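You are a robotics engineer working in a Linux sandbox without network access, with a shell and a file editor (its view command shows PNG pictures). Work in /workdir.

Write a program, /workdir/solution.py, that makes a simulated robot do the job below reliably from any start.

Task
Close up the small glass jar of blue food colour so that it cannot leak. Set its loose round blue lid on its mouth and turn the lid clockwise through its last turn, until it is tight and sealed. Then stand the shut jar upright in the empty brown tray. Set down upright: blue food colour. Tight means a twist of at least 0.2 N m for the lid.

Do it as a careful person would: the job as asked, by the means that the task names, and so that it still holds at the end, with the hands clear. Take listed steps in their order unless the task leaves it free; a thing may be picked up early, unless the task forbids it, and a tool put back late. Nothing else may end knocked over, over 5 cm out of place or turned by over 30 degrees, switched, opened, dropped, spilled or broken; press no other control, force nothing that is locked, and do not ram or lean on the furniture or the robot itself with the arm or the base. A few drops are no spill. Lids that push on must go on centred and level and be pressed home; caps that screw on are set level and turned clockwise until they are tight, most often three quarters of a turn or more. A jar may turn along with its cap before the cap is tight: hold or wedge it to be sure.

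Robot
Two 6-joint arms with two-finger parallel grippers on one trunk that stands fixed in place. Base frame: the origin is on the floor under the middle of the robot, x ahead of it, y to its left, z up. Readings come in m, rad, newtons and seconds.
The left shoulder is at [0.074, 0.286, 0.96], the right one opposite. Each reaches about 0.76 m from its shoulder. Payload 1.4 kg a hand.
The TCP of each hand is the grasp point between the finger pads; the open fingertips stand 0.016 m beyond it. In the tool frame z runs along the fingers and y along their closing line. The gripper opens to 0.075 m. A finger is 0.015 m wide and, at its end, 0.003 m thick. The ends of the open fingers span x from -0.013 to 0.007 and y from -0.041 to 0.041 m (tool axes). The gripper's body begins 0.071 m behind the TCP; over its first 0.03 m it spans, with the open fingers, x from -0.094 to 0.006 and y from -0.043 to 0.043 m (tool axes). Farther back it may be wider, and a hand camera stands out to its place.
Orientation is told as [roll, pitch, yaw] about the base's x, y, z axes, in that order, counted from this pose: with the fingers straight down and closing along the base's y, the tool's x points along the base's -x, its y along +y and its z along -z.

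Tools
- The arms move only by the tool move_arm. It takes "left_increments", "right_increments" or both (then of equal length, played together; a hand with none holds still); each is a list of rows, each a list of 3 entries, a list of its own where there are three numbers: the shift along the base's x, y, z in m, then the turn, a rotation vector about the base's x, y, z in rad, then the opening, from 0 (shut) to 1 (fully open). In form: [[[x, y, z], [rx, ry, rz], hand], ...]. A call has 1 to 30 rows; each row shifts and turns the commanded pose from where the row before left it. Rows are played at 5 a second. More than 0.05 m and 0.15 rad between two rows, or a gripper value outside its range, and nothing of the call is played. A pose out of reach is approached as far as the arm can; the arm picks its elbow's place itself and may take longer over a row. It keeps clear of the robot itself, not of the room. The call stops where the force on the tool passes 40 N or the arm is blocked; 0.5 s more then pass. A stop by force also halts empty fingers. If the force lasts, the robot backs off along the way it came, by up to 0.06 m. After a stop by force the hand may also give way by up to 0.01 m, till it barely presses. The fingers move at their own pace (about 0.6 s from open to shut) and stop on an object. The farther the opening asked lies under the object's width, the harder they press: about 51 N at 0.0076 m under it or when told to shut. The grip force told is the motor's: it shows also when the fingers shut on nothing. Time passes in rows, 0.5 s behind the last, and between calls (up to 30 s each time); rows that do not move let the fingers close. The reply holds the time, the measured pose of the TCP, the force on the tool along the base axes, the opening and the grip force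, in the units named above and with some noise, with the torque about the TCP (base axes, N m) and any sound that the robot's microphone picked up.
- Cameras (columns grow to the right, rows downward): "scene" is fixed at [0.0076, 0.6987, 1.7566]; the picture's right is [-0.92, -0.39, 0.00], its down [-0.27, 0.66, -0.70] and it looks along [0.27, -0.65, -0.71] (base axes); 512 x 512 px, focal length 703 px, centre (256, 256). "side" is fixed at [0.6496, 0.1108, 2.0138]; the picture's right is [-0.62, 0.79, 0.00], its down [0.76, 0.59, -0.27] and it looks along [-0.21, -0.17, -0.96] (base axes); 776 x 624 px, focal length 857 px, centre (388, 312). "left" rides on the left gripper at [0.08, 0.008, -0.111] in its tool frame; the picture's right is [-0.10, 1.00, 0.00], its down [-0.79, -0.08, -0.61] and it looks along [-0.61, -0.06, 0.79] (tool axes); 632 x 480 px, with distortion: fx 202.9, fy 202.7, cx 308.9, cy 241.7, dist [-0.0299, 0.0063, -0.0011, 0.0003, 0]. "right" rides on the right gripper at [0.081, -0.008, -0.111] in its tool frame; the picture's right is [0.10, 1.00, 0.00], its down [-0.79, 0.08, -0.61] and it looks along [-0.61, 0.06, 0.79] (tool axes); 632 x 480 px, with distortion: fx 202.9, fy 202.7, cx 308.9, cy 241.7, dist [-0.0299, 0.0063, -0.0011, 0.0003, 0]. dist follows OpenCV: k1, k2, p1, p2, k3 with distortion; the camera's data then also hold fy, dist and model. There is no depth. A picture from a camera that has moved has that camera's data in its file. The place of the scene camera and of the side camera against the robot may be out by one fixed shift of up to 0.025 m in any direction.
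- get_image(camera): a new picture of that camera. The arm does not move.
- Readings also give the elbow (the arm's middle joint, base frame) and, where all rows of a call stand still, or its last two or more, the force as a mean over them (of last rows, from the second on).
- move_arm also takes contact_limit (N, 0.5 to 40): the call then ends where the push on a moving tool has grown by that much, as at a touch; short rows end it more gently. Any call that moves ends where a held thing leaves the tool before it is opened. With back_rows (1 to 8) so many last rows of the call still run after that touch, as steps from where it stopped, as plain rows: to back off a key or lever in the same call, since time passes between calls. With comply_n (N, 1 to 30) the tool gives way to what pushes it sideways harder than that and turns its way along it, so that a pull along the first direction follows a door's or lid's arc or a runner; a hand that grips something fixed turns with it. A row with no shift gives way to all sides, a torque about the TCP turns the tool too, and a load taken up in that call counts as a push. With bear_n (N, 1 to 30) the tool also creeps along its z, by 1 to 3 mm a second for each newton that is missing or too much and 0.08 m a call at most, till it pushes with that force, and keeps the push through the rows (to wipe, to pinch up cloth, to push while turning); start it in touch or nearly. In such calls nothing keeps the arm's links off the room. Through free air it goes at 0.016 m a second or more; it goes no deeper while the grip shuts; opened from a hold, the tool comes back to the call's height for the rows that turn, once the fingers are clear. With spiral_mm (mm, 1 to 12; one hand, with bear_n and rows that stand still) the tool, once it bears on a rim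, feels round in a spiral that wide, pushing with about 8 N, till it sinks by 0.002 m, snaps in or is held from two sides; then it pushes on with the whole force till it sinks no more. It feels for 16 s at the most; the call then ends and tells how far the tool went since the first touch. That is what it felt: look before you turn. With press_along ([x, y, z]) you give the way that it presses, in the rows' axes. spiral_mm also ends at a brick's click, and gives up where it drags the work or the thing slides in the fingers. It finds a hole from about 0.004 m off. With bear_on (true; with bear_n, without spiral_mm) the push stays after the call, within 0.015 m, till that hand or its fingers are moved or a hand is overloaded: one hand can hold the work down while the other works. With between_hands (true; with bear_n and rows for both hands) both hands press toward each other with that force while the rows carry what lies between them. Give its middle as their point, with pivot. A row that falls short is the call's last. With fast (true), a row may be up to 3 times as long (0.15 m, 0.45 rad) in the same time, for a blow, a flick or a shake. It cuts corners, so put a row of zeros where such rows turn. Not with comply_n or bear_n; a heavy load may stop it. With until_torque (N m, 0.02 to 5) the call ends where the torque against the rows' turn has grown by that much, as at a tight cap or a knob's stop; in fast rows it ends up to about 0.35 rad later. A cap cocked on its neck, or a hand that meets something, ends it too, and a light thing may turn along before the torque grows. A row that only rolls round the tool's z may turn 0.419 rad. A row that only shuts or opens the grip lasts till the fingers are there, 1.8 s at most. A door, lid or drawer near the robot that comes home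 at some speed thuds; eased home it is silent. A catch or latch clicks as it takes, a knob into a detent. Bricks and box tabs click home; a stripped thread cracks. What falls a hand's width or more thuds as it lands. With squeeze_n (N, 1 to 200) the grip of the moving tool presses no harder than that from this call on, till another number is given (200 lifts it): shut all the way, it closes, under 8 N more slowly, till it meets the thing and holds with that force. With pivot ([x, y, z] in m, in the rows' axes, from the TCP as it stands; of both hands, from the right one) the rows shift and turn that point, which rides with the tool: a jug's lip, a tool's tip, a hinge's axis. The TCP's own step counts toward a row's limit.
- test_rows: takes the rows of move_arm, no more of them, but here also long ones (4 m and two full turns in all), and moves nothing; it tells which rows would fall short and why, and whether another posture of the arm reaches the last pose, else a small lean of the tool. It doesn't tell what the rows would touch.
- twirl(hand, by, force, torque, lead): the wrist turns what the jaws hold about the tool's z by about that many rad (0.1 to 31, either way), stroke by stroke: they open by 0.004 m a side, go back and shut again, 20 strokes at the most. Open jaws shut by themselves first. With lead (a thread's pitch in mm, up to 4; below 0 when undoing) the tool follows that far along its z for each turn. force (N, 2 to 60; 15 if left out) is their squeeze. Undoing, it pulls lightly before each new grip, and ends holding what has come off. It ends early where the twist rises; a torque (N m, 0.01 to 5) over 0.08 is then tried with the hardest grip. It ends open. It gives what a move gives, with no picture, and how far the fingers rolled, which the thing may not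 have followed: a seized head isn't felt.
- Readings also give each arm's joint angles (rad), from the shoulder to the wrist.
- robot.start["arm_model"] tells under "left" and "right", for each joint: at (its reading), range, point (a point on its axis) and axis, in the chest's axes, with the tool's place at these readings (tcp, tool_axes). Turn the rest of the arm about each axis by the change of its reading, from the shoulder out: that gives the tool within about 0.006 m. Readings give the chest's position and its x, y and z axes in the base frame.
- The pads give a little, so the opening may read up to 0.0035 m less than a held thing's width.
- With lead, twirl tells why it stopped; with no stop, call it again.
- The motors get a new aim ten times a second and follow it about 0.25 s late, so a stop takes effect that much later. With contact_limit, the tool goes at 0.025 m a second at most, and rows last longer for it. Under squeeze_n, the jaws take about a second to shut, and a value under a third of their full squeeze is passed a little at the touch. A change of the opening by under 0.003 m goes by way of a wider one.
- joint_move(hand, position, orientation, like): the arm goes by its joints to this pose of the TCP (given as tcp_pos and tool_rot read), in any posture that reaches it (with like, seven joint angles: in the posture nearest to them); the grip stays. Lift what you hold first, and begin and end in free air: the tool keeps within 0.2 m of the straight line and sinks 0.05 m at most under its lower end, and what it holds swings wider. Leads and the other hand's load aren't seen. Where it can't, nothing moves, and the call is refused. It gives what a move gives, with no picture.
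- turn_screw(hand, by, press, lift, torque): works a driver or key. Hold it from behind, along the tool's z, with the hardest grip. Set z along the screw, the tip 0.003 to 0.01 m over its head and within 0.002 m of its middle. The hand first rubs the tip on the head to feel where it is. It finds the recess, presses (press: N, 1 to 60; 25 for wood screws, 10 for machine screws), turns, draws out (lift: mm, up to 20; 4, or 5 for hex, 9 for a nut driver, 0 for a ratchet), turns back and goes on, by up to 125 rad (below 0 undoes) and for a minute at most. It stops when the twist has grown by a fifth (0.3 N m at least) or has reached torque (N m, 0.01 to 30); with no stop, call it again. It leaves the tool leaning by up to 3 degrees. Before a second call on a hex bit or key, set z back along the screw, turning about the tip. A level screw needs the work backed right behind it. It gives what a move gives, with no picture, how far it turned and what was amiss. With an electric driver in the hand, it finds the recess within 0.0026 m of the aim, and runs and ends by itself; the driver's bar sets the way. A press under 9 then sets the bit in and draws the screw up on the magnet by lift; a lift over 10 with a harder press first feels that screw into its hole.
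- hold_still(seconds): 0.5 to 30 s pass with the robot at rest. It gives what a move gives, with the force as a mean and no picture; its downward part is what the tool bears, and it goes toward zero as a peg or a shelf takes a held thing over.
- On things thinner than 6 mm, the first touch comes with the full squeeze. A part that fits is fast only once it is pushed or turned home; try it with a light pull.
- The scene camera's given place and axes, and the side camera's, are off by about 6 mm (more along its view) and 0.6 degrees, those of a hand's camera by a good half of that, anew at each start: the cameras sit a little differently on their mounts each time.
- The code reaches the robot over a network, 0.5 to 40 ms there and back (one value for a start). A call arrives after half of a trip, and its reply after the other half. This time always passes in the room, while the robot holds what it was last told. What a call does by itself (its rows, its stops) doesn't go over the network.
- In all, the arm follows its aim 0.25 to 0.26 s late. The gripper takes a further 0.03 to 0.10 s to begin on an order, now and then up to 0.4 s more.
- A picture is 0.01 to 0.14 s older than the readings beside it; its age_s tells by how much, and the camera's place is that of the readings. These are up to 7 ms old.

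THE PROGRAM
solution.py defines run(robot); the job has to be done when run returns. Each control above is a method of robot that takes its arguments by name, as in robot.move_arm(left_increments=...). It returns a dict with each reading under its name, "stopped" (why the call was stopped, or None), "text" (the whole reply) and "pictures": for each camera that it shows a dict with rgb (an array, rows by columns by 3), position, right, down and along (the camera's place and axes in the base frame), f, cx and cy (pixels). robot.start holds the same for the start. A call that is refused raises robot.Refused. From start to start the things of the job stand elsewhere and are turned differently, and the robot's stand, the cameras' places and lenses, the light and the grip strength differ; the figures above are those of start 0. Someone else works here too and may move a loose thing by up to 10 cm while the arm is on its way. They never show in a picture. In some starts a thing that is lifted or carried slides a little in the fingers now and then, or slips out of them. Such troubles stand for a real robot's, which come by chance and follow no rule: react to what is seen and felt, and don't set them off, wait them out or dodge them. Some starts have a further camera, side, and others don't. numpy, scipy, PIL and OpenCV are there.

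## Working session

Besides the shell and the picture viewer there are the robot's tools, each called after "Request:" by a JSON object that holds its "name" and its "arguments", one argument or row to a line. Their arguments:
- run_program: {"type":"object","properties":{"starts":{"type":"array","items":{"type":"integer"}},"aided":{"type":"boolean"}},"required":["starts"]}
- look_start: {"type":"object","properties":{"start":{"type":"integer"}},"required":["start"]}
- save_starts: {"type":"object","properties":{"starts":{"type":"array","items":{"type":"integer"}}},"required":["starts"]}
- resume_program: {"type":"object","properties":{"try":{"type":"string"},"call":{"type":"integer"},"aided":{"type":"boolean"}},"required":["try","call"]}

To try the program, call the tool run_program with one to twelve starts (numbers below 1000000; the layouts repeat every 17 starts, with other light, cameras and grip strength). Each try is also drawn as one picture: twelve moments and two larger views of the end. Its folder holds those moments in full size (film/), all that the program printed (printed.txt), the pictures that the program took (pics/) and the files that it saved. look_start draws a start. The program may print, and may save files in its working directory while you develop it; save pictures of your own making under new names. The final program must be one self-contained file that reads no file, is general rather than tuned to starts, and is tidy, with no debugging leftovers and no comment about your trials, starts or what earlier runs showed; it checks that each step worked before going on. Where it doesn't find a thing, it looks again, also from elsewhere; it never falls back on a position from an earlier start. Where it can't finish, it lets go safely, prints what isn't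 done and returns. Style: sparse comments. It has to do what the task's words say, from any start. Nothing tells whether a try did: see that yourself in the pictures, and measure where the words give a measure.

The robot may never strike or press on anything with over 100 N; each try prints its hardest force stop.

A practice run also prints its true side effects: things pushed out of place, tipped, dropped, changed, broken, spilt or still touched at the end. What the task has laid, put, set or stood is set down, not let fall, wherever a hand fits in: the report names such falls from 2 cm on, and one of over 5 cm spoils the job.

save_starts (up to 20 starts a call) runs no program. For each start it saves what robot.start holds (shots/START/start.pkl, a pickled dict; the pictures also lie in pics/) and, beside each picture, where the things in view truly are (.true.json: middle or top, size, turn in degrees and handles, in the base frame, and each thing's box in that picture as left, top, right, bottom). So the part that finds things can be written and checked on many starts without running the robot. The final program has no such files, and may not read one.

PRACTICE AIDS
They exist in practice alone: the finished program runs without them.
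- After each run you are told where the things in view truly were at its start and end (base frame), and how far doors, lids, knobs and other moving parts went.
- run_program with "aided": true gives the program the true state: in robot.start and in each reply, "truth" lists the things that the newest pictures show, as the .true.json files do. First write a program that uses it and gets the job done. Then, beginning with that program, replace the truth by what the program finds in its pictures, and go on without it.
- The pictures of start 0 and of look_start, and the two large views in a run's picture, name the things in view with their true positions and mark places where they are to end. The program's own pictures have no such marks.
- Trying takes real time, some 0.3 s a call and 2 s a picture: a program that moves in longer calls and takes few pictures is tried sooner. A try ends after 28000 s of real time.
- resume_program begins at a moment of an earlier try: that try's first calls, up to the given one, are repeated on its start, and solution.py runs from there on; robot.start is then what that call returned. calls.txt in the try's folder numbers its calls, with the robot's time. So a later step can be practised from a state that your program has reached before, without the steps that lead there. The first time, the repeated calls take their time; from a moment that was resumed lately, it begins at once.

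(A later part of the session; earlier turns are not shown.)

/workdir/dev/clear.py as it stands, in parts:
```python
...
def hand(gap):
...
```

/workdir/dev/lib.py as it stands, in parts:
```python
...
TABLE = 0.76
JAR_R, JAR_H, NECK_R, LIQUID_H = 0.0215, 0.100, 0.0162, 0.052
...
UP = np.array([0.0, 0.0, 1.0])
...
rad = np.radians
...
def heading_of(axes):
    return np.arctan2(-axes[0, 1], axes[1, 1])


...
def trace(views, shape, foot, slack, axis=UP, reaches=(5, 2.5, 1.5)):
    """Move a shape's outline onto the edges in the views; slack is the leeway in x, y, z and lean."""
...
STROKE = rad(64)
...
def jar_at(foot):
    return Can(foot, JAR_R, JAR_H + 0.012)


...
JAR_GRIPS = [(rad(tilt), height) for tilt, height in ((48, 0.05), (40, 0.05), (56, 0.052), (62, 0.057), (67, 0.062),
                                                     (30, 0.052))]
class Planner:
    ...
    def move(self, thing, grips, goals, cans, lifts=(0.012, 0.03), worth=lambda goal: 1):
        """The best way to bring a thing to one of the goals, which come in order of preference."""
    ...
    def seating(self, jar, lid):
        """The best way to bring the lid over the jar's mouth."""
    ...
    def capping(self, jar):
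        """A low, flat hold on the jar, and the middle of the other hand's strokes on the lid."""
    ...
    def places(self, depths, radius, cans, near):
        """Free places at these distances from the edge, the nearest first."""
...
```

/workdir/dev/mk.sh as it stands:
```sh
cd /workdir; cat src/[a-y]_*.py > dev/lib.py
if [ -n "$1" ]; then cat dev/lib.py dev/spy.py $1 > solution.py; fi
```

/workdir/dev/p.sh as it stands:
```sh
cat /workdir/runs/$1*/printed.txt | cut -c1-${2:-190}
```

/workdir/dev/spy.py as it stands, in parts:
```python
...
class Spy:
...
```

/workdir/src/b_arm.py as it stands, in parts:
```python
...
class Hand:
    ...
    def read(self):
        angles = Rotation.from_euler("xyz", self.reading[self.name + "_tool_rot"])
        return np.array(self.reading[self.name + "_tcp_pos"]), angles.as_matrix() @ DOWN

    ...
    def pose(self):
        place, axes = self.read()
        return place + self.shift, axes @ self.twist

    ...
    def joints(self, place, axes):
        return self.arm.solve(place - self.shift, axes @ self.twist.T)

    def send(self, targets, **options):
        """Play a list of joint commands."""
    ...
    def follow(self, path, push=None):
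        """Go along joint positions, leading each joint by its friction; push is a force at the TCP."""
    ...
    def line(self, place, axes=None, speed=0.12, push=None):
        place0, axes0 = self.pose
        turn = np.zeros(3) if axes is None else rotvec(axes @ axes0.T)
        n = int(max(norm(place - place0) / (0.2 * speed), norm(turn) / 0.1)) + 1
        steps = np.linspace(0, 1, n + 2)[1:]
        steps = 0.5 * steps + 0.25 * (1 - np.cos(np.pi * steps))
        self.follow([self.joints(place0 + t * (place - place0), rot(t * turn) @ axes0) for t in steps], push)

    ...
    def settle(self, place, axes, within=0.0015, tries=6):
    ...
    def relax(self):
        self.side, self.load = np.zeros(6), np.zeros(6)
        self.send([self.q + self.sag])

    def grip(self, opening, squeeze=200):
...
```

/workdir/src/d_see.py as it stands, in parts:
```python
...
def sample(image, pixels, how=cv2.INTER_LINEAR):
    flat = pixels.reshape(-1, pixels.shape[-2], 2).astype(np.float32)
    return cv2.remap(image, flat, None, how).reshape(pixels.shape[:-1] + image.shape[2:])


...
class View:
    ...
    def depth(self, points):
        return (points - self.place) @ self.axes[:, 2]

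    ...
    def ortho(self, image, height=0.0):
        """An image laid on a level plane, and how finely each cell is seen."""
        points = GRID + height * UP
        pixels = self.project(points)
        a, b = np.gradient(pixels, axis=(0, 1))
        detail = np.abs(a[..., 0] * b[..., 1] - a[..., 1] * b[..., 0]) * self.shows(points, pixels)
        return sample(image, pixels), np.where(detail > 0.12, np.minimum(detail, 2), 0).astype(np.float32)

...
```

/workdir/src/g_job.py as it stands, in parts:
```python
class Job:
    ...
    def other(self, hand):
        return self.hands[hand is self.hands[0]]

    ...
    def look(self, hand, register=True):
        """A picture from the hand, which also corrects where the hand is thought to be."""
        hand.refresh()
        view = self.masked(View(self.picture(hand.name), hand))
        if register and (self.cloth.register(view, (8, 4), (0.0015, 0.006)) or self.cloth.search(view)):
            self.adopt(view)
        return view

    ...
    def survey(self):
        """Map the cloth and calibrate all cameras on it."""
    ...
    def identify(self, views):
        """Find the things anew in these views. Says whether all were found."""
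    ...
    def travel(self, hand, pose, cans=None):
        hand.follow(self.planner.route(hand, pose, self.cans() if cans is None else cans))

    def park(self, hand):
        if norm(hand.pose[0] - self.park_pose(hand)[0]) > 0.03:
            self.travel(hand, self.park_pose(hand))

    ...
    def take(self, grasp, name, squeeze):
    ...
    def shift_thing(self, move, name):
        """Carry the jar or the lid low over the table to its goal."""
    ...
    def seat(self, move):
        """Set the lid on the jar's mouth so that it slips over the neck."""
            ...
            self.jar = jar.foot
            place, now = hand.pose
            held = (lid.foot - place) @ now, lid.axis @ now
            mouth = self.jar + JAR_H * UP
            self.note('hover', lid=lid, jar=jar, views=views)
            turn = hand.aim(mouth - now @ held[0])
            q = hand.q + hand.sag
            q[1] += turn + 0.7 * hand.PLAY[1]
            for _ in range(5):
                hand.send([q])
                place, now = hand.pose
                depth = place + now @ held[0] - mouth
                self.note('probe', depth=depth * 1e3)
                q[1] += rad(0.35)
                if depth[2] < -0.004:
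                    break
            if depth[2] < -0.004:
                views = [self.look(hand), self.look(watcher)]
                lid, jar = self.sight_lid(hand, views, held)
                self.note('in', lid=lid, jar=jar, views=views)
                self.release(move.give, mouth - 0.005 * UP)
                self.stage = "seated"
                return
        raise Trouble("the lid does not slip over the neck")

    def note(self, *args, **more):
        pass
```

Request:
{"name": "run_program", "arguments": {
  "starts": [9],
  "aided": true
}}

```text
start 9: the program ran to its end; ended at 85 s after 66 calls; force stops 0; side effects: none; picture: runs/014_start9/film.png
truly, at the start (base frame, m): blue food colour jar middle [0.448, -0.031, 0.81], turned 155.0 degrees; rack tray top [0.2, 0.227, 0.763], turned 40.0 degrees; spare tray middle [0.2, 0.227, 0.768], turned 40.0 degrees; lid middle [0.552, -0.141, 0.769], turned -45.0 degrees; leaf jelly middle [0.394, 0.414, 0.773]; leaf jelly middle [0.359, 0.43, 0.773]; tall cup middle [0.563, 0.293, 0.783], turned 156.0 degrees; leaf jelly middle [0.43, 0.408, 0.773]; leaf jelly middle [0.463, 0.393, 0.773]; leaf jelly middle [0.497, 0.384, 0.773]; hair tie middle [0.599, 0.111, 0.762]; leaf jelly middle [0.404, 0.456, 0.773]; dessert fork middle [0.228, 0.465, 0.767], turned -43.0 degrees; leaf jelly middle [0.439, 0.451, 0.773]; leaf jelly middle [0.475, 0.433, 0.773]; leaf jelly middle [0.375, 0.478, 0.773]
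truly, at the end (base frame, m): blue food colour jar middle [0.448, -0.031, 0.81], turned 155.0 degrees; rack tray top [0.2, 0.227, 0.763], turned 40.0 degrees; lid middle [0.448, -0.031, 0.857], turned -28.0 degrees; spare tray middle [0.2, 0.227, 0.768], turned 40.0 degrees; hair tie middle [0.599, 0.111, 0.762]; tall cup middle [0.563, 0.293, 0.783], turned 156.0 degrees; hair tie middle [0.665, 0.073, 0.762]; leaf jelly middle [0.463, 0.393, 0.773]; leaf jelly middle [0.497, 0.384, 0.773]; leaf jelly middle [0.43, 0.408, 0.773]; leaf jelly middle [0.394, 0.414, 0.773]; cup lid middle [0.582, 0.352, 0.785], turned 156.0 degrees; leaf jelly middle [0.359, 0.43, 0.773]; daisy jelly middle [0.645, 0.314, 0.772]; leaf jelly middle [0.404, 0.456, 0.773]; leaf jelly middle [0.439, 0.451, 0.773]
29 found ok=True jar=[449. -32. 760.] lid=[ 552. -141.  760.] | J [448 -31 810] y155 t0 L [ 552 -141  769] y-45 t0
29 plan m=(1.00 r+18/30 r+35/30 [449. -32. 860.] 0.12) | J [448 -31 810] y155 t0 L [ 552 -141  769] y-45 t0
69 hover lid=[448.9 -30.6 869.2] ax[3.2 0.1] f0.88 jar=[449.1 -31.1 760. ] ax[-0. -0.] f0.94 | J [448 -31 810] y155 t0 L [449 -30 879] y-28 t0
73 probe depth=[0.2 0.  2.7] | J [448 -31 810] y155 t0 L [449 -30 873] y-28 t1
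74 probe depth=[-0.2  0.5  1.5] | J [448 -31 810] y155 t0 L [449 -30 871] y-28 t1
74 probe depth=[-0.7  0.1 -1.8] | J [448 -31 810] y155 t0 L [449 -30 868] y-28 t1
75 probe depth=[-1.5 -0.5 -5.2] | J [448 -31 810] y155 t0 L [448 -31 865] y-28 t2
77 in lid=[448.1 -31.5 854.8] ax[3.1 0.6] f0.88 jar=[449.1 -30.9 760. ] ax[-0.  0.] f0.93 | J [448 -31 810] y155 t0 L [448 -31 864] y-28 t2
85 end | J [448 -31 810] y155 t0 L [448 -31 857] y-28 t0
```

```bash
cd /workdir; python3 - <<'E'
s=open('src/d_see.py').read()
s=s.replace('''        return sample(image, pixels), np.where(detail > 0.12,''','''        detail *= self.place[2] > TABLE + height + 0.01
        return sample(image, pixels), np.where(detail > 0.12,''')
open('src/d_see.py','w').write(s)
s=open('src/g_job.py').read()
s=s.replace('''            for _ in range(5):
                hand.send([q])''','''            for _ in range(7):
                hand.send([q])''').replace('''                if depth[2] < -0.004:
                    break''','''                if depth[2] < -0.009:
                    break''').replace('mouth - 0.005 * UP','mouth - 0.01 * UP')
open('src/g_job.py','w').write(s)
E
cat > dev/r2.py <<'E'
def run(robot):
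    j=Job(Spy(robot)); V=j.survey(); ok=j.identify(V); P=j.planner
    m=P.seating(j.jar,j.lid); j.note('plan',m=m)
    j.seat(m); j.park(m.take.hand); j.park(j.other(m.take.hand))
    m=P.move(jar_at(j.jar),JAR_GRIPS,P.places((0.06,0.08),JAR_R,[],j.jar),[],worth=lambda g:P.capping(g).margin); j.note('move',m=m)
    j.shift_thing(m,'jar'); j.note('moved',jar=j.jar)
    c=P.capping(j.jar); j.note('cap',c=c)
    j.take(c.hold,'jar',60); j.note('held',jar=j.jar,gap=c.hold.hand.gap*1e3)
    h=c.turn.hand; g=c.turn._replace(heading=c.turn.heading+STROKE/2); H=c.hold.hand
    foot=j.jar+0.088*UP
    j.travel(h,g.pose(foot,0.05)); v=j.look(h); t=trace([v],lid_outline,foot,[.003,.003,.002,.05]); j.note('lid',t=t,views=[v]); foot=t.foot
    for k in range(6):
        h.line(*g.pose(foot),speed=0.05); h.settle(*g.pose(foot)); h.relax(); j.note('at')
        h.grip(0,50); j.note('grip',gap=h.gap*1e3)
        F=-UP*(8 if k<2 else 4)
        h.follow([h.joints(*g.pose(foot))]*2,F)
        for a in np.arange(8,65,8):
            h.follow([h.joints(*g._replace(heading=g.heading-rad(a-b)).pose(foot)) for b in(4,0)],F)
            r=h.reading; lag=np.degrees(heading_of(h.pose[1])-g.heading)+a; T=r[h.name+'_ft_torque'][2]
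            j.note('a%d'%a,lag=lag,T=T,Th=r[H.name+'_ft_torque'][2],F=np.array(r[h.name+'_ft_force']),hy=np.degrees(heading_of(H.pose[1])))
            if lag>14: break
        e=heading_of(h.pose[1]); h.relax(); h.grip(0.056)
        if lag>14: break
        h.follow([h.joints(*g._replace(heading=x).pose(foot)) for x in np.linspace(e,g.heading,10)])
    j.note('end')
E
sh dev/mk.sh dev/r2.py; python3 -c "import solution"
```

```text
(no output)
```

Request:
{"name": "run_program", "arguments": {
  "starts": [9],
  "aided": true
}}

```text
start 9: the program ran to its end; ended at 270 s after 231 calls; force stops 0; side effects: colour blue is still touched; picture: runs/015_start9/film.png
truly, at the start (base frame, m): blue food colour jar middle [0.448, -0.031, 0.81], turned 155.0 degrees; rack tray top [0.2, 0.227, 0.763], turned 40.0 degrees; spare tray middle [0.2, 0.227, 0.768], turned 40.0 degrees; lid middle [0.552, -0.141, 0.769], turned -45.0 degrees; leaf jelly middle [0.394, 0.414, 0.773]; leaf jelly middle [0.359, 0.43, 0.773]; tall cup middle [0.563, 0.293, 0.783], turned 156.0 degrees; leaf jelly middle [0.43, 0.408, 0.773]; leaf jelly middle [0.463, 0.393, 0.773]; leaf jelly middle [0.497, 0.384, 0.773]; hair tie middle [0.599, 0.111, 0.762]; leaf jelly middle [0.404, 0.456, 0.773]; dessert fork middle [0.228, 0.465, 0.767], turned -43.0 degrees; leaf jelly middle [0.439, 0.451, 0.773]; leaf jelly middle [0.475, 0.433, 0.773]; leaf jelly middle [0.375, 0.478, 0.773]
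truly, at the end (base frame, m): blue food colour jar middle [0.452, -0.111, 0.81], turned 133.0 degrees; rack tray top [0.2, 0.227, 0.763], turned 40.0 degrees; lid middle [0.451, -0.111, 0.855], turned 40.0 degrees; hair tie crimp middle [0.583, 0.095, 0.762], turned -45.0 degrees; hair tie crimp middle [0.648, 0.057, 0.762], turned -45.0 degrees; hair tie middle [0.599, 0.111, 0.762]; hair tie middle [0.665, 0.073, 0.762]; tall cup middle [0.563, 0.293, 0.783], turned 156.0 degrees; spare tray middle [0.2, 0.227, 0.768], turned 40.0 degrees
.   2.8] hy=73.63 | J [ 448 -112  810] y146 t1 L [ 447 -113  855] y82 t1
226 a56 lag=0.81 T=0.23 Th=-0.15 F=[-10.5   7.7   1.8] hy=73.80 | J [ 447 -112  810] y146 t1 L [ 447 -113  855] y75 t2
226 a64 lag=1.33 T=0.28 Th=-0.18 F=[ 4.4 -3.8  4.4] hy=73.57 | J [ 448 -112  810] y146 t1 L [ 447 -113  855] y67 t1
235 at | J [ 448 -112  810] y146 t1 L [ 447 -112  855] y67 t1
237 grip gap=38.00 | J [ 448 -111  810] y146 t1 L [ 447 -112  855] y67 t1
239 a8 lag=1.57 T=0.39 Th=-0.24 F=[ 5.5 -7.4  4.1] hy=73.51 | J [ 448 -111  810] y146 t1 L [ 447 -112  855] y61 t1
240 a16 lag=2.03 T=0.44 Th=-0.25 F=[-4.   1.7  2.6] hy=73.46 | J [ 448 -111  810] y146 t1 L [ 447 -112  855] y54 t1
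241 a24 lag=5.82 T=1.20 Th=-1.03 F=[-7.9  4.3  0.6] hy=71.44 | J [ 453 -112  810] y144 t0 L [ 453 -112  855] y50 t0
242 a32 lag=8.33 T=1.56 Th=-1.38 F=[-6.4  1.8  0.6] hy=70.13 | J [ 456 -114  810] y139 t0 L [ 456 -114  855] y45 t0
243 a40 lag=7.73 T=1.57 Th=-1.24 F=[-9.5  5.1  2. ] hy=69.57 | J [ 458 -112  810] y131 t1 L [ 458 -112  855] y37 t1
244 a48 lag=8.27 T=1.55 Th=-1.37 F=[ 5.1 -7.8  3.7] hy=69.39 | J [ 459 -113  810] y131 t1 L [ 459 -112  855] y36 t1
245 a56 lag=7.36 T=1.63 Th=-1.38 F=[-9.2  3.5  1.1] hy=69.39 | J [ 459 -113  810] y131 t1 L [ 459 -112  855] y36 t1
246 a64 lag=6.67 T=1.47 Th=-1.37 F=[ 0.2 -3.   2.4] hy=69.39 | J [ 459 -113  810] y131 t1 L [ 459 -112  855] y36 t1
255 at | J [ 451 -110  810] y134 t0 L [ 451 -110  855] y40 t0
257 grip gap=37.60 | J [ 451 -110  810] y134 t0 L [ 450 -110  855] y40 t0
259 a8 lag=5.87 T=1.30 Th=-1.08 F=[-2.4 -1.6  3.9] hy=71.54 | J [ 453 -111  810] y133 t1 L [ 453 -110  855] y39 t1
260 a16 lag=7.80 T=1.48 Th=-1.25 F=[-5.7  2.   2.6] hy=70.62 | J [ 455 -111  810] y132 t1 L [ 455 -111  855] y38 t1
261 a24 lag=8.86 T=1.68 Th=-1.38 F=[-9.6  4.9  3. ] hy=69.65 | J [ 458 -112  810] y131 t1 L [ 458 -112  855] y36 t1
262 a32 lag=6.28 T=1.17 Th=-1.11 F=[-8.2  5.6  3. ] hy=69.65 | J [ 458 -112  810] y131 t1 L [ 458 -112  855] y37 t1
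263 a40 lag=7.70 T=1.51 Th=-1.25 F=[-8.3  3.6  3.2] hy=69.54 | J [ 458 -112  810] y131 t1 L [ 458 -112  855] y36 t1
264 a48 lag=6.63 T=1.23 Th=-1.23 F=[-10.1   7.6   2.9] hy=69.54 | J [ 458 -112  810] y131 t1 L [ 459 -112  855] y36 t1
265 a56 lag=5.28 T=0.87 Th=-0.79 F=[ 3.7 -1.4  5.8] hy=69.67 | J [ 458 -113  810] y131 t0 L [ 458 -112  855] y37 t0
266 a64 lag=3.53 T=0.50 Th=-0.54 F=[-8.9  8.3  3.3] hy=69.97 | J [ 457 -113  810] y131 t0 L [ 457 -113  855] y37 t1
270 end | J [ 452 -111  810] y133 t0 L [ 451 -111  855] y40 t0
```

```bash
cd /workdir; sh dev/p.sh 015 150 | head -62 | grep -v probe
```

```text
29 plan m=(1.00 r+18/30 r+35/30 [449. -32. 860.] 0.12) | J [448 -31 810] y155 t0 L [ 552 -141  769] y-45 t0
70 hover lid=[447.9 -30.7 869. ] ax[ 2.9 -1.2] f0.87 jar=[449.4 -31.2 760. ] ax[-0.  0.] f0.93 | J [448 -31 810] y155 t0 L [448 -30 878] y-29 t0
81 in lid=[447.2 -32.  848.4] ax[4.9 1.2] f0.92 jar=[447.1 -33.2 760. ] ax[-0.  0.] f0.85 | J [446 -33 811] y155 t2 L [448 -31 858] y-29 t2
92 move m=(0.51 r+35/48 r+25/48 [ 450. -115.  760.] 0.01) | J [445 -34 810] y155 t0 L [445 -34 857] y-29 t0
122 moved jar=[ 450. -115.  760.] | J [ 442 -110  810] y145 t0 L [ 442 -110  857] y-39 t0
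122 cap c=(0.59 r+73/84 l-67/36) | J [ 442 -110  810] y145 t0 L [ 442 -110  857] y-39 t0
142 held jar=[ 443. -110.  760.] gap=41.60 | J [ 447 -111  810] y145 t0 L [ 447 -111  858] y-38 t0
147 lid t=[ 445.8 -110.2  848.1] ax[-2.5  1.6] f0.83 | J [ 447 -111  810] y145 t0 L [ 447 -111  858] y-38 t0
153 at | J [ 447 -111  810] y145 t0 L [ 447 -111  858] y-38 t0
155 grip gap=38.00 | J [ 447 -111  810] y145 t0 L [ 447 -111  858] y-38 t0
157 a8 lag=0.37 T=0.13 Th=-0.03 F=[-2.2  1.5  5.8] hy=73.68 | J [ 447 -111  810] y145 t0 L [ 447 -111  857] y-45 t0
158 a16 lag=0.61 T=0.15 Th=-0.09 F=[-4.7  2.4  5.8] hy=73.44 | J [ 447 -111  810] y145 t0 L [ 447 -111  857] y-53 t0
159 a24 lag=0.58 T=0.11 Th=-0.07 F=[-3.9  3.6  6. ] hy=73.44 | J [ 447 -111  810] y145 t0 L [ 447 -111  857] y-61 t0
160 a32 lag=0.55 T=0.09 Th=-0.10 F=[-4.6  3.9  6.2] hy=73.44 | J [ 447 -111  810] y145 t0 L [ 447 -111  857] y-69 t0
161 a40 lag=0.29 T=0.13 Th=-0.07 F=[-6.3  5.4  5.7] hy=73.44 | J [ 447 -111  810] y145 t0 L [ 447 -111  857] y-77 t0
162 a48 lag=0.19 T=0.10 Th=-0.09 F=[-6.7  5.5  6.6] hy=73.50 | J [ 447 -111  810] y145 t0 L [ 447 -111  857] y-86 t0
163 a56 lag=0.28 T=0.11 Th=-0.16 F=[-0.7 -0.2  6.5] hy=73.44 | J [ 447 -111  810] y146 t0 L [ 447 -112  857] y-94 t1
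164 a64 lag=-0.18 T=0.10 Th=-0.10 F=[-7.4  5.8  6.2] hy=73.44 | J [ 447 -112  810] y146 t1 L [ 447 -112  857] y-102 t1
174 at | J [ 447 -111  810] y146 t0 L [ 447 -112  857] y-102 t0
176 grip gap=38.00 | J [ 447 -111  810] y146 t0 L [ 447 -112  857] y-102 t0
178 a8 lag=0.55 T=0.09 Th=-0.03 F=[ 2.1 -4.7  6.4] hy=73.50 | J [ 448 -111  810] y146 t0 L [ 447 -111  857] y-109 t0
179 a16 lag=0.52 T=0.09 Th=0.02 F=[-1.2 -0.1  7.5] hy=73.56 | J [ 448 -111  810] y146 t0 L [ 448 -112  857] y-117 t0
180 a24 lag=0.50 T=0.14 Th=-0.05 F=[-4.6  4.5  6. ] hy=73.44 | J [ 448 -111  810] y146 t0 L [ 448 -112  857] y-125 t0
181 a32 lag=0.73 T=0.09 Th=-0.11 F=[ 0.3 -1.4  7.8] hy=73.44 | J [ 448 -111  810] y146 t0 L [ 448 -112  857] y-133 t1
182 a40 lag=0.41 T=0.11 Th=-0.16 F=[-7.6  5.   5.1] hy=73.44 | J [ 448 -111  810] y146 t0 L [ 448 -112  856] y-141 t1
183 a48 lag=0.51 T=0.12 Th=-0.09 F=[-7.7  5.3  5.6] hy=73.55 | J [ 448 -112  810] y146 t1 L [ 448 -112  856] y-149 t1
184 a56 lag=0.32 T=0.10 Th=-0.12 F=[-7.4  5.4  5.6] hy=73.44 | J [ 448 -112  810] y146 t1 L [ 447 -112  856] y-157 t1
185 a64 lag=0.12 T=0.11 Th=-0.11 F=[-8.8  6.6  5.7] hy=73.44 | J [ 448 -112  810] y146 t1 L [ 447 -112  856] y-166 t1
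194 at | J [ 448 -112  810] y146 t1 L [ 447 -112  856] y-167 t1
196 grip gap=38.00 | J [ 448 -111  810] y146 t1 L [ 448 -112  856] y-167 t1
198 a8 lag=0.62 T=0.14 Th=-0.13 F=[ 4.6 -4.7  2.4] hy=73.45 | J [ 448 -111  810] y146 t1 L [ 447 -112  856] y-174 t1
199 a16 lag=0.48 T=0.14 Th=-0.02 F=[-4.   3.5  3.1] hy=73.45 | J [ 448 -111  810] y146 t1 L [ 447 -112  856] y178 t1
200 a24 lag=0.67 T=0.10 Th=-0.06 F=[-9.2  8.1  3.2] hy=73.45 | J [ 448 -111  810] y146 t1 L [ 448 -112  856] y170 t1
201 a32 lag=0.77 T=0.09 Th=-0.04 F=[-0.5  0.3  4.1] hy=73.56 | J [ 448 -112  810] y146 t1 L [ 448 -112  856] y162 t1
202 a40 lag=0.75 T=0.12 Th=-0.12 F=[-8.9  6.7  3. ] hy=73.45 | J [ 448 -112  810] y146 t1 L [ 447 -112  856] y154 t1
203 a48 lag=0.62 T=0.10 Th=-0.09 F=[-3.1  3.   4.1] hy=73.56 | J [ 448 -112  810] y146 t1 L [ 447 -112  856] y146 t1
204 a56 lag=0.37 T=0.14 Th=-0.12 F=[-7.8  5.3  2.7] hy=73.57 | J [ 448 -112  810] y146 t1 L [ 447 -112  856] y138 t1
205 a64 lag=0.48 T=0.06 Th=-0.11 F=[-7.9  6.1  2. ] hy=73.68 | J [ 448 -112  810] y146 t1 L [ 447 -113  856] y130 t1
216 at | J [ 448 -112  810] y146 t1 L [ 447 -112  856] y130 t1
218 grip gap=38.30 | J [ 448 -112  810] y146 t1 L [ 447 -112  856] y130 t1
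220 a8 lag=0.44 T=0.14 Th=-0.05 F=[ 2.  -2.4  3.7] hy=73.51 | J [ 448 -112  810] y146 t1 L [ 447 -112  855] y122 t1
221 a16 lag=0.76 T=0.08 Th=-0.05 F=[-6.9  6.3  1.7] hy=73.56 | J [ 448 -112  810] y146 t1 L [ 447 -112  855] y114 t1
222 a24 lag=0.67 T=0.14 Th=-0.12 F=[-0.1  0.8  3. ] hy=73.57 | J [ 448 -112  810] y146 t1 L [ 447 -112  855] y106 t1
223 a32 lag=0.73 T=0.13 Th=-0.01 F=[-9.5  8.   2.6] hy=73.56 | J [ 448 -112  810] y146 t1 L [ 447 -113  855] y98 t1
224 a40 lag=0.57 T=0.13 Th=-0.12 F=[-2.7  2.4  2.6] hy=73.68 | J [ 448 -112  810] y146 t1 L [ 447 -113  855] y90 t1
225 a48 lag=0.54 T=0.06 Th=-0.01 F=[-1.5  1.   2.8] hy=73.63 | J [ 448 -112  810] y146 t1 L [ 447 -113  855] y82 t1
226 a56 lag=0.81 T=0.23 Th=-0.15 F=[-10.5   7.7   1.8] hy=73.80 | J [ 447 -112  810] y146 t1 L [ 447 -113  855] y75 t2
226 a64 lag=1.33 T=0.28 Th=-0.18 F=[ 4.4 -3.8  4.4] hy=73.57 | J [ 448 -112  810] y146 t1 L [ 447 -113  855] y67 t1
235 at | J [ 448 -112  810] y146 t1 L [ 447 -112  855] y67 t1
237 grip gap=38.00 | J [ 448 -111  810] y146 t1 L [ 447 -112  855] y67 t1
239 a8 lag=1.57 T=0.39 Th=-0.24 F=[ 5.5 -7.4  4.1] hy=73.51 | J [ 448 -111  810] y146 t1 L [ 447 -112  855] y61 t1
240 a16 lag=2.03 T=0.44 Th=-0.25 F=[-4.   1.7  2.6] hy=73.46 | J [ 448 -111  810] y146 t1 L [ 447 -112  855] y54 t1
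241 a24 lag=5.82 T=1.20 Th=-1.03 F=[-7.9  4.3  0.6] hy=71.44 | J [ 453 -112  810] y144 t0 L [ 453 -112  855] y50 t0
242 a32 lag=8.33 T=1.56 Th=-1.38 F=[-6.4  1.8  0.6] hy=70.13 | J [ 456 -114  810] y139 t0 L [ 456 -114  855] y45 t0
243 a40 lag=7.73 T=1.57 Th=-1.24 F=[-9.5  5.1  2. ] hy=69.57 | J [ 458 -112  810] y131 t1 L [ 458 -112  855] y37 t1
```

View /workdir/runs/015_start9/film.png

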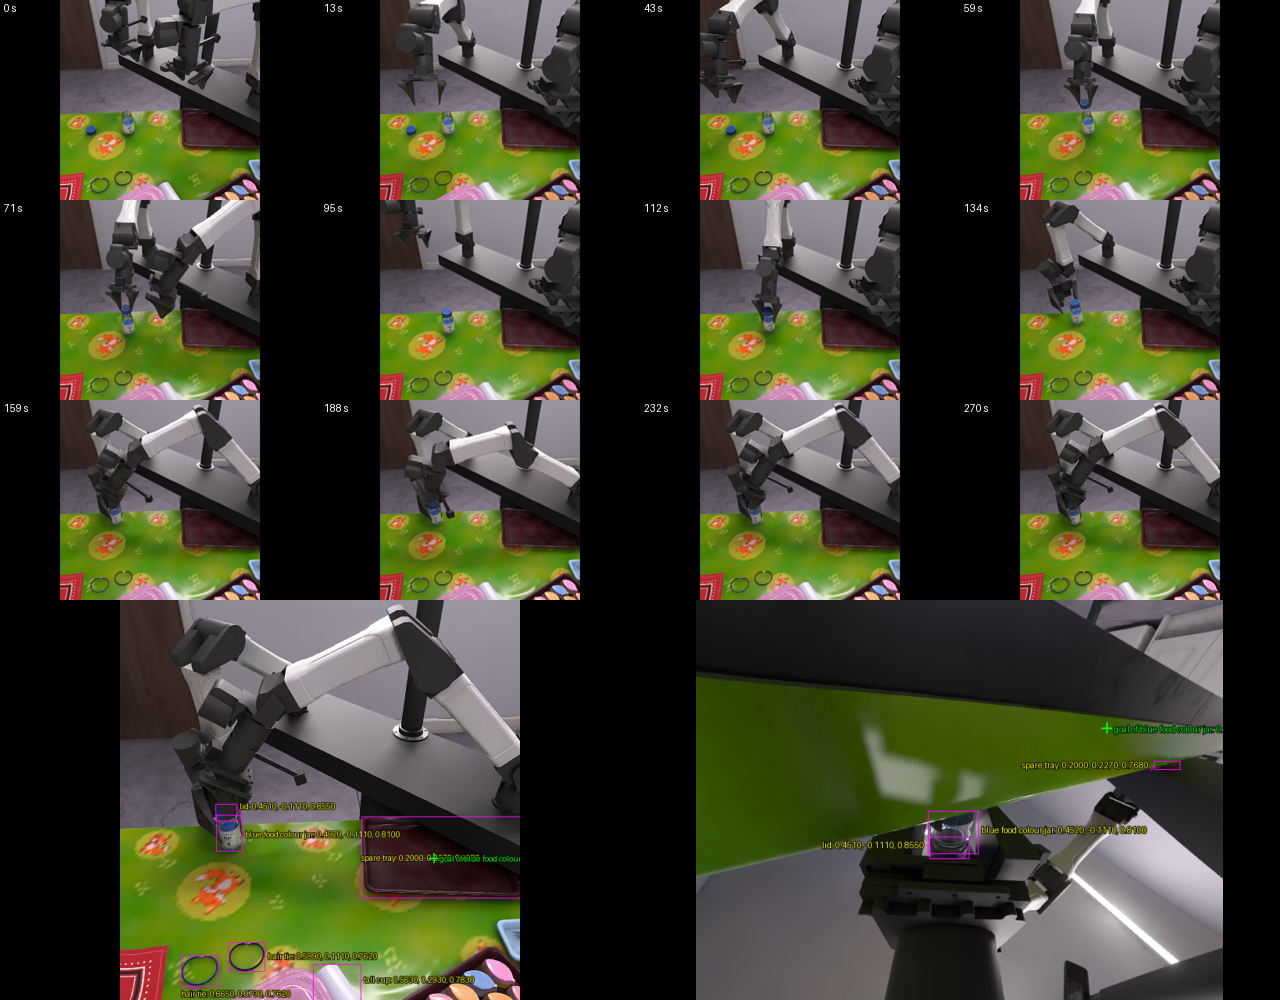

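```bash
cd /workdir; wc -l src/*.py dev/*.py; cat src/a_head.py src/b_arm.py
```

```text
    72 src/a_head.py
   208 src/b_arm.py
    40 src/c_shape.py
   295 src/d_see.py
   145 src/e_find.py
   221 src/f_plan.py
   229 src/g_job.py
    31 dev/base.py
    56 dev/base2.py
   219 dev/base3.py
    19 dev/cal1.py
    18 dev/chk.py
    36 dev/clear.py
     9 dev/data.py
    15 dev/edge.py
    41 dev/fing.py
    36 dev/kin.py
  1210 dev/lib.py
    19 dev/ortho.py
     4 dev/r1.py
    25 dev/r2.py
    14 dev/reach.py
    19 dev/sheet.py
    32 dev/spy.py
    17 dev/survey_run.py
    20 dev/t1.py
    31 dev/t2.py
    10 dev/t3.py
    16 dev/t4.py
    14 dev/t5.py
    22 dev/t6.py
    62 dev/vis.py
  3205 total
"""Cap the jar of blue food colour and stand it in the empty brown tray.

The right hand holds the jar low and flat near the table's edge, where its camera can hang
clear. The left hand seats the lid, turns it tight in strokes and carries the jar to the tray.
All cameras are registered on the pattern of the tablecloth.
"""
import copy
import itertools
from collections import namedtuple

import cv2
import numpy as np
from scipy.optimize import least_squares
from scipy.spatial.distance import cdist
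from scipy.spatial.transform import Rotation

TABLE = 0.76
JAR_R, JAR_H, NECK_R, LIQUID_H = 0.0215, 0.100, 0.0162, 0.052
LID_R, LID_H = 0.0195, 0.018
TRAY_HALF, TRAY_RIM, TRAY_FLOOR = np.array([0.1055, 0.146]), 0.017, 0.003
OPEN = 0.075
PAD = np.array([0.0, 0.0, 0.006])
UP = np.array([0.0, 0.0, 1.0])
DOWN = np.diag([-1.0, 1.0, -1.0])
rad = np.radians
norm = np.linalg.norm


class Trouble(Exception):
    """A step did not work."""


def rot(vector):
    return Rotation.from_rotvec(vector).as_matrix()


def rotvec(matrix):
    return Rotation.from_matrix(matrix).as_rotvec()


def about(axis, angle):
    angle = np.asarray(angle, float)
    i, j = (axis + 1) % 3, (axis + 2) % 3
    m = np.zeros(angle.shape + (3, 3))
    m[..., axis, axis] = 1
    m[..., i, i] = m[..., j, j] = np.cos(angle)
    m[..., j, i] = np.sin(angle)
    m[..., i, j] = -np.sin(angle)
    return m


def aimed(heading, tilt):
    """Tool axes with a level closing line and the fingers tilted from straight down."""
    return about(2, heading) @ about(1, -np.asarray(tilt)) @ DOWN


def level(heading):
    return np.stack([np.cos(heading), np.sin(heading), np.zeros_like(heading)], -1)


def heading_of(axes):
    return np.arctan2(-axes[0, 1], axes[1, 1])


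def at(place, height):
    return np.array([place[0], place[1], TABLE + height])


def wrap(angle):
    return (angle + np.pi) % (2 * np.pi) - np.pi


class Kinematics:
    """Closed-form model of one arm: base turn, three pitches, wrist yaw and roll."""

    def __init__(self, start, name):
        model, used = start["arm_model"][name], [0, 1, 3, 4, 5, 6]
        chest, origin = np.array(start["chest axes"]), np.array(start["chest position"])
        points = np.array(model["point"])[used] @ chest + origin
        axes = np.array(model["axis"])[used] @ chest
        tcp = np.array(model["tcp"]) @ chest + origin
        tool = Rotation.from_matrix((np.array(model["tool_axes"]) @ chest).T).as_matrix()
        wrist = points[5] + axes[5] * ((points[4] - points[5]) @ axes[5])
        self.base = points[0] * [1, 1, 0]
        self.tcp = (tcp - wrist) @ tool
        turn = np.arctan2(*(wrist - self.base)[1::-1])
        flat = (np.vstack([points[1:4], wrist]) - self.base) @ about(2, turn)
        pitch = self.wrist_angles(turn, tool)[0]
        self.shoulder = flat[0] * [1, 0, 1]
        self.upper, self.fore = norm(np.diff(flat[:3], axis=0), axis=1)
        self.link = ((flat[3] - flat[2]) * [1, 0, 1]) @ about(1, pitch)
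        q = self.solve(tcp, tool)
        sign = np.sign(np.sum(self.forward(q)[3] * axes, axis=1))
        span = np.array(model["range"])[used] - np.array(model["at"])[used, None]
        self.low, self.high = np.sort(q[:, None] + sign[:, None] * span, axis=1).T

    @staticmethod
    def wrist_angles(turn, axes):
        m = DOWN @ about(2, -turn) @ axes
        return (np.arctan2(m[..., 0, 2], m[..., 2, 2]), np.arcsin(np.clip(-m[..., 1, 2], -1, 1)),
                np.arctan2(m[..., 1, 0], m[..., 1, 1]))

    def solve(self, place, axes):
        wrist = place - axes @ self.tcp - self.base
        turn = np.arctan2(wrist[..., 1], wrist[..., 0])
        pitch, yaw, roll = self.wrist_angles(turn, axes)
        back = about(1, pitch) @ self.link + self.shoulder
        out = np.hypot(wrist[..., 0], wrist[..., 1]) - back[..., 0]
        up = wrist[..., 2] - back[..., 2]
        a, b = self.upper, self.fore
        elbow = np.arccos(np.clip((out ** 2 + up ** 2 - a * a - b * b) / (2 * a * b), -1, 1))
        lift = np.arctan2(-up, out) - np.arctan2(b * np.sin(elbow), a + b * np.cos(elbow))
        return np.stack([turn, lift, elbow, pitch - lift - elbow, yaw, roll], -1)

    def forward(self, q):
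        """TCP, tool axes, and a point and an axis for each joint."""
        turn = about(2, q[0])
        upper, fore, hand = turn @ about(1, np.cumsum(q[1:4]))
        shoulder = self.base + turn @ self.shoulder
        elbow = shoulder + self.upper * upper[:, 0]
        end = elbow + self.fore * fore[:, 0]
        wrist = end + hand @ self.link
        axes = hand @ DOWN @ about(0, q[4]) @ about(2, q[5])
        side = turn[:, 1]
        return (wrist + axes @ self.tcp, axes, np.array([self.base, shoulder, elbow, end, wrist, wrist]),
                np.array([UP, side, side, side, -hand[:, 0], axes[:, 2]]))

    def jacobian(self, q, point):
        points, axes = self.forward(q)[2:]
        return np.vstack([np.cross(axes, point - points).T, axes.T])

    def room(self, q):
        """How far the joints are from their ends (rad); a straight elbow counts as an end."""
        room = np.minimum(q - self.low, self.high - q)
        room[..., 2] = 0.4 * np.minimum(q[..., 2] - 0.1, self.high[2] - q[..., 2])
        return room.min(-1)

    def bearing(self, place):
        return np.arctan2(place[1] - self.base[1], place[0] - self.base[0])


class Hand:
    """Drives one soft arm. Poses are true ones: the readings with their offsets applied."""

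    STIFFNESS = np.array([80.0, 80.0, 80.0, 10.0, 10.0, 10.0])
    PLAY = rad([0.24, 0.68, 0.38, 0.45, 0.28, 0.28])

    def __init__(self, robot, name, reading):
        self.robot, self.name, self.reading = robot, name, reading
        self.arm = Kinematics(robot.start, name)
        self.shift, self.twist = np.zeros(3), np.eye(3)
        self.mount = np.zeros(3)
        self.command = self.read()
        self.opening = min(self.gap, OPEN)
        self.sag, self.side, self.load = np.zeros(6), np.zeros(6), np.zeros(6)

    def read(self):
        angles = Rotation.from_euler("xyz", self.reading[self.name + "_tool_rot"])
        return np.array(self.reading[self.name + "_tcp_pos"]), angles.as_matrix() @ DOWN

    def refresh(self, seconds=0.5):
        self.reading.update(self.robot.hold_still(seconds=seconds))

    @property
    def pose(self):
        place, axes = self.read()
        return place + self.shift, axes @ self.twist

    @property
    def gap(self):
        return self.reading[self.name + "_finger_gap"]

    @property
    def q(self):
        return self.arm.solve(*self.read())

    def joints(self, place, axes):
        return self.arm.solve(place - self.shift, axes @ self.twist.T)

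    def send(self, targets, **options):
        """Play a list of joint commands."""
        rows = []
        for q in targets:
            place, axes = self.arm.forward(np.clip(q, self.arm.low + 0.01, self.arm.high - 0.01))[:2]
            shift, turn = place - self.command[0], rotvec(axes @ self.command[1].T)
            n = int(max(norm(shift) / 0.048, norm(turn) / 0.145)) + 1
            rows += [[(shift / n).tolist(), (turn / n).tolist(), self.opening / OPEN]] * n
            self.command = place, axes
        for first in range(0, len(rows), 30):
            self.reading.update(self.robot.move_arm(**{self.name + "_increments": rows[first:first + 30]}, **options))
            if self.reading["stopped"]:
                self.command = self.read()
                self.side, self.load = np.zeros(6), np.zeros(6)
                raise Trouble(f"the {self.name} arm was stopped: {self.reading['stopped']}")

    def follow(self, path, push=None):
        """Go along joint positions, leading each joint by its friction; push is a force at the TCP."""
        start = last = self.q
        targets = []
        for q in path:
            if self.arm.room(q) < -0.03:
                raise Trouble(f"a pose is out of the {self.name} arm's reach")
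            self.side = np.clip(0.7 * self.side + (q - last) / rad(0.25), -1, 1)
            self.load = np.zeros(6)
            if push is not None:
                self.load = push @ self.arm.jacobian(q, self.arm.forward(q)[0])[:3] / self.STIFFNESS
            targets.append(q + self.sag + self.side * self.PLAY + self.load)
            last = q
        self.send(targets)
        if push is None:
            steady = (np.abs(self.side) > 0.95) & (np.abs(last - start) > rad(1.5))
            self.sag += 0.5 * steady * np.clip(last - self.q, -0.02, 0.02)

    def line(self, place, axes=None, speed=0.12, push=None):
        place0, axes0 = self.pose
        turn = np.zeros(3) if axes is None else rotvec(axes @ axes0.T)
        n = int(max(norm(place - place0) / (0.2 * speed), norm(turn) / 0.1)) + 1
        steps = np.linspace(0, 1, n + 2)[1:]
        steps = 0.5 * steps + 0.25 * (1 - np.cos(np.pi * steps))
        self.follow([self.joints(place0 + t * (place - place0), rot(t * turn) @ axes0) for t in steps], push)

    def route(self, poses):
        """Joint positions that lead through the poses."""
        path = [self.q]
        for pose in poses:
            end = self.joints(*pose)
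            far = norm(self.arm.forward(end)[0] - self.arm.forward(path[-1])[0])
            path += list(np.linspace(path[-1], end, int(max(np.abs(end - path[-1]).max() / 0.1, far / 0.028)) + 3)[1:])
        return path[1:]

    def pose_at(self, q):
        place, axes = self.arm.forward(q)[:2]
        return place + self.shift, axes @ self.twist

    def settle(self, place, axes, within=0.0015, tries=6):
        goal = self.joints(place, axes)
        lever = norm(self.arm.jacobian(goal, place)[:3], axis=0) + 0.05
        lead = np.zeros(6)
        for _ in range(tries):
            if norm(self.pose[0] - place) < within and norm(rotvec(self.pose[1] @ axes.T)) < 0.015:
                break
            error = goal - self.q
            wanted = np.sign(error) * (np.abs(error) * lever > 0.4 * within)
            lead = np.where(wanted * lead > 0, lead + 0.3 * wanted, 0.75 * wanted)
            self.side = np.clip(lead, -1, 1)
            self.send([np.where(wanted, goal, self.q) + self.sag + lead * self.PLAY])
        return norm(self.pose[0] - place)

    def aim(self, place, within=0.0004):
        """Trim the wrist until the shoulder alone would lower the TCP onto the place; returns that turn."""
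        lead = np.zeros(2)
        for _ in range(14):
            q = self.q
            rates = self.arm.jacobian(q, self.read()[0])[:3, [1, 3, 4]]
            turns = np.linalg.solve(rates, place - self.pose[0])
            miss = turns[1:] * norm(rates[:2, 1:], axis=0)
            if norm(miss) < within:
                break
            wanted = np.sign(miss) * (np.abs(miss) > 0.6 * within)
            lead = np.where(wanted * lead > 0, lead + 0.2 * wanted, 0.6 * wanted)
            q[3:5] += np.abs(wanted) * turns[1:] + lead * self.PLAY[3:5]
            self.send([q + self.sag])
        self.side = np.zeros(6)
        return turns[0]

    def relax(self):
        self.side, self.load = np.zeros(6), np.zeros(6)
        self.send([self.q + self.sag])

    def grip(self, opening, squeeze=200):
        self.opening = opening
        still = [[0, 0, 0], [0, 0, 0], opening / OPEN]
        for _ in range(4):
            before = self.gap
            self.reading.update(self.robot.move_arm(**{self.name + "_increments": [still]}, squeeze_n=squeeze))
            if abs(self.gap - opening) < 0.002 or abs(self.gap - before) < 0.0005:
                break
        return self.gap
```

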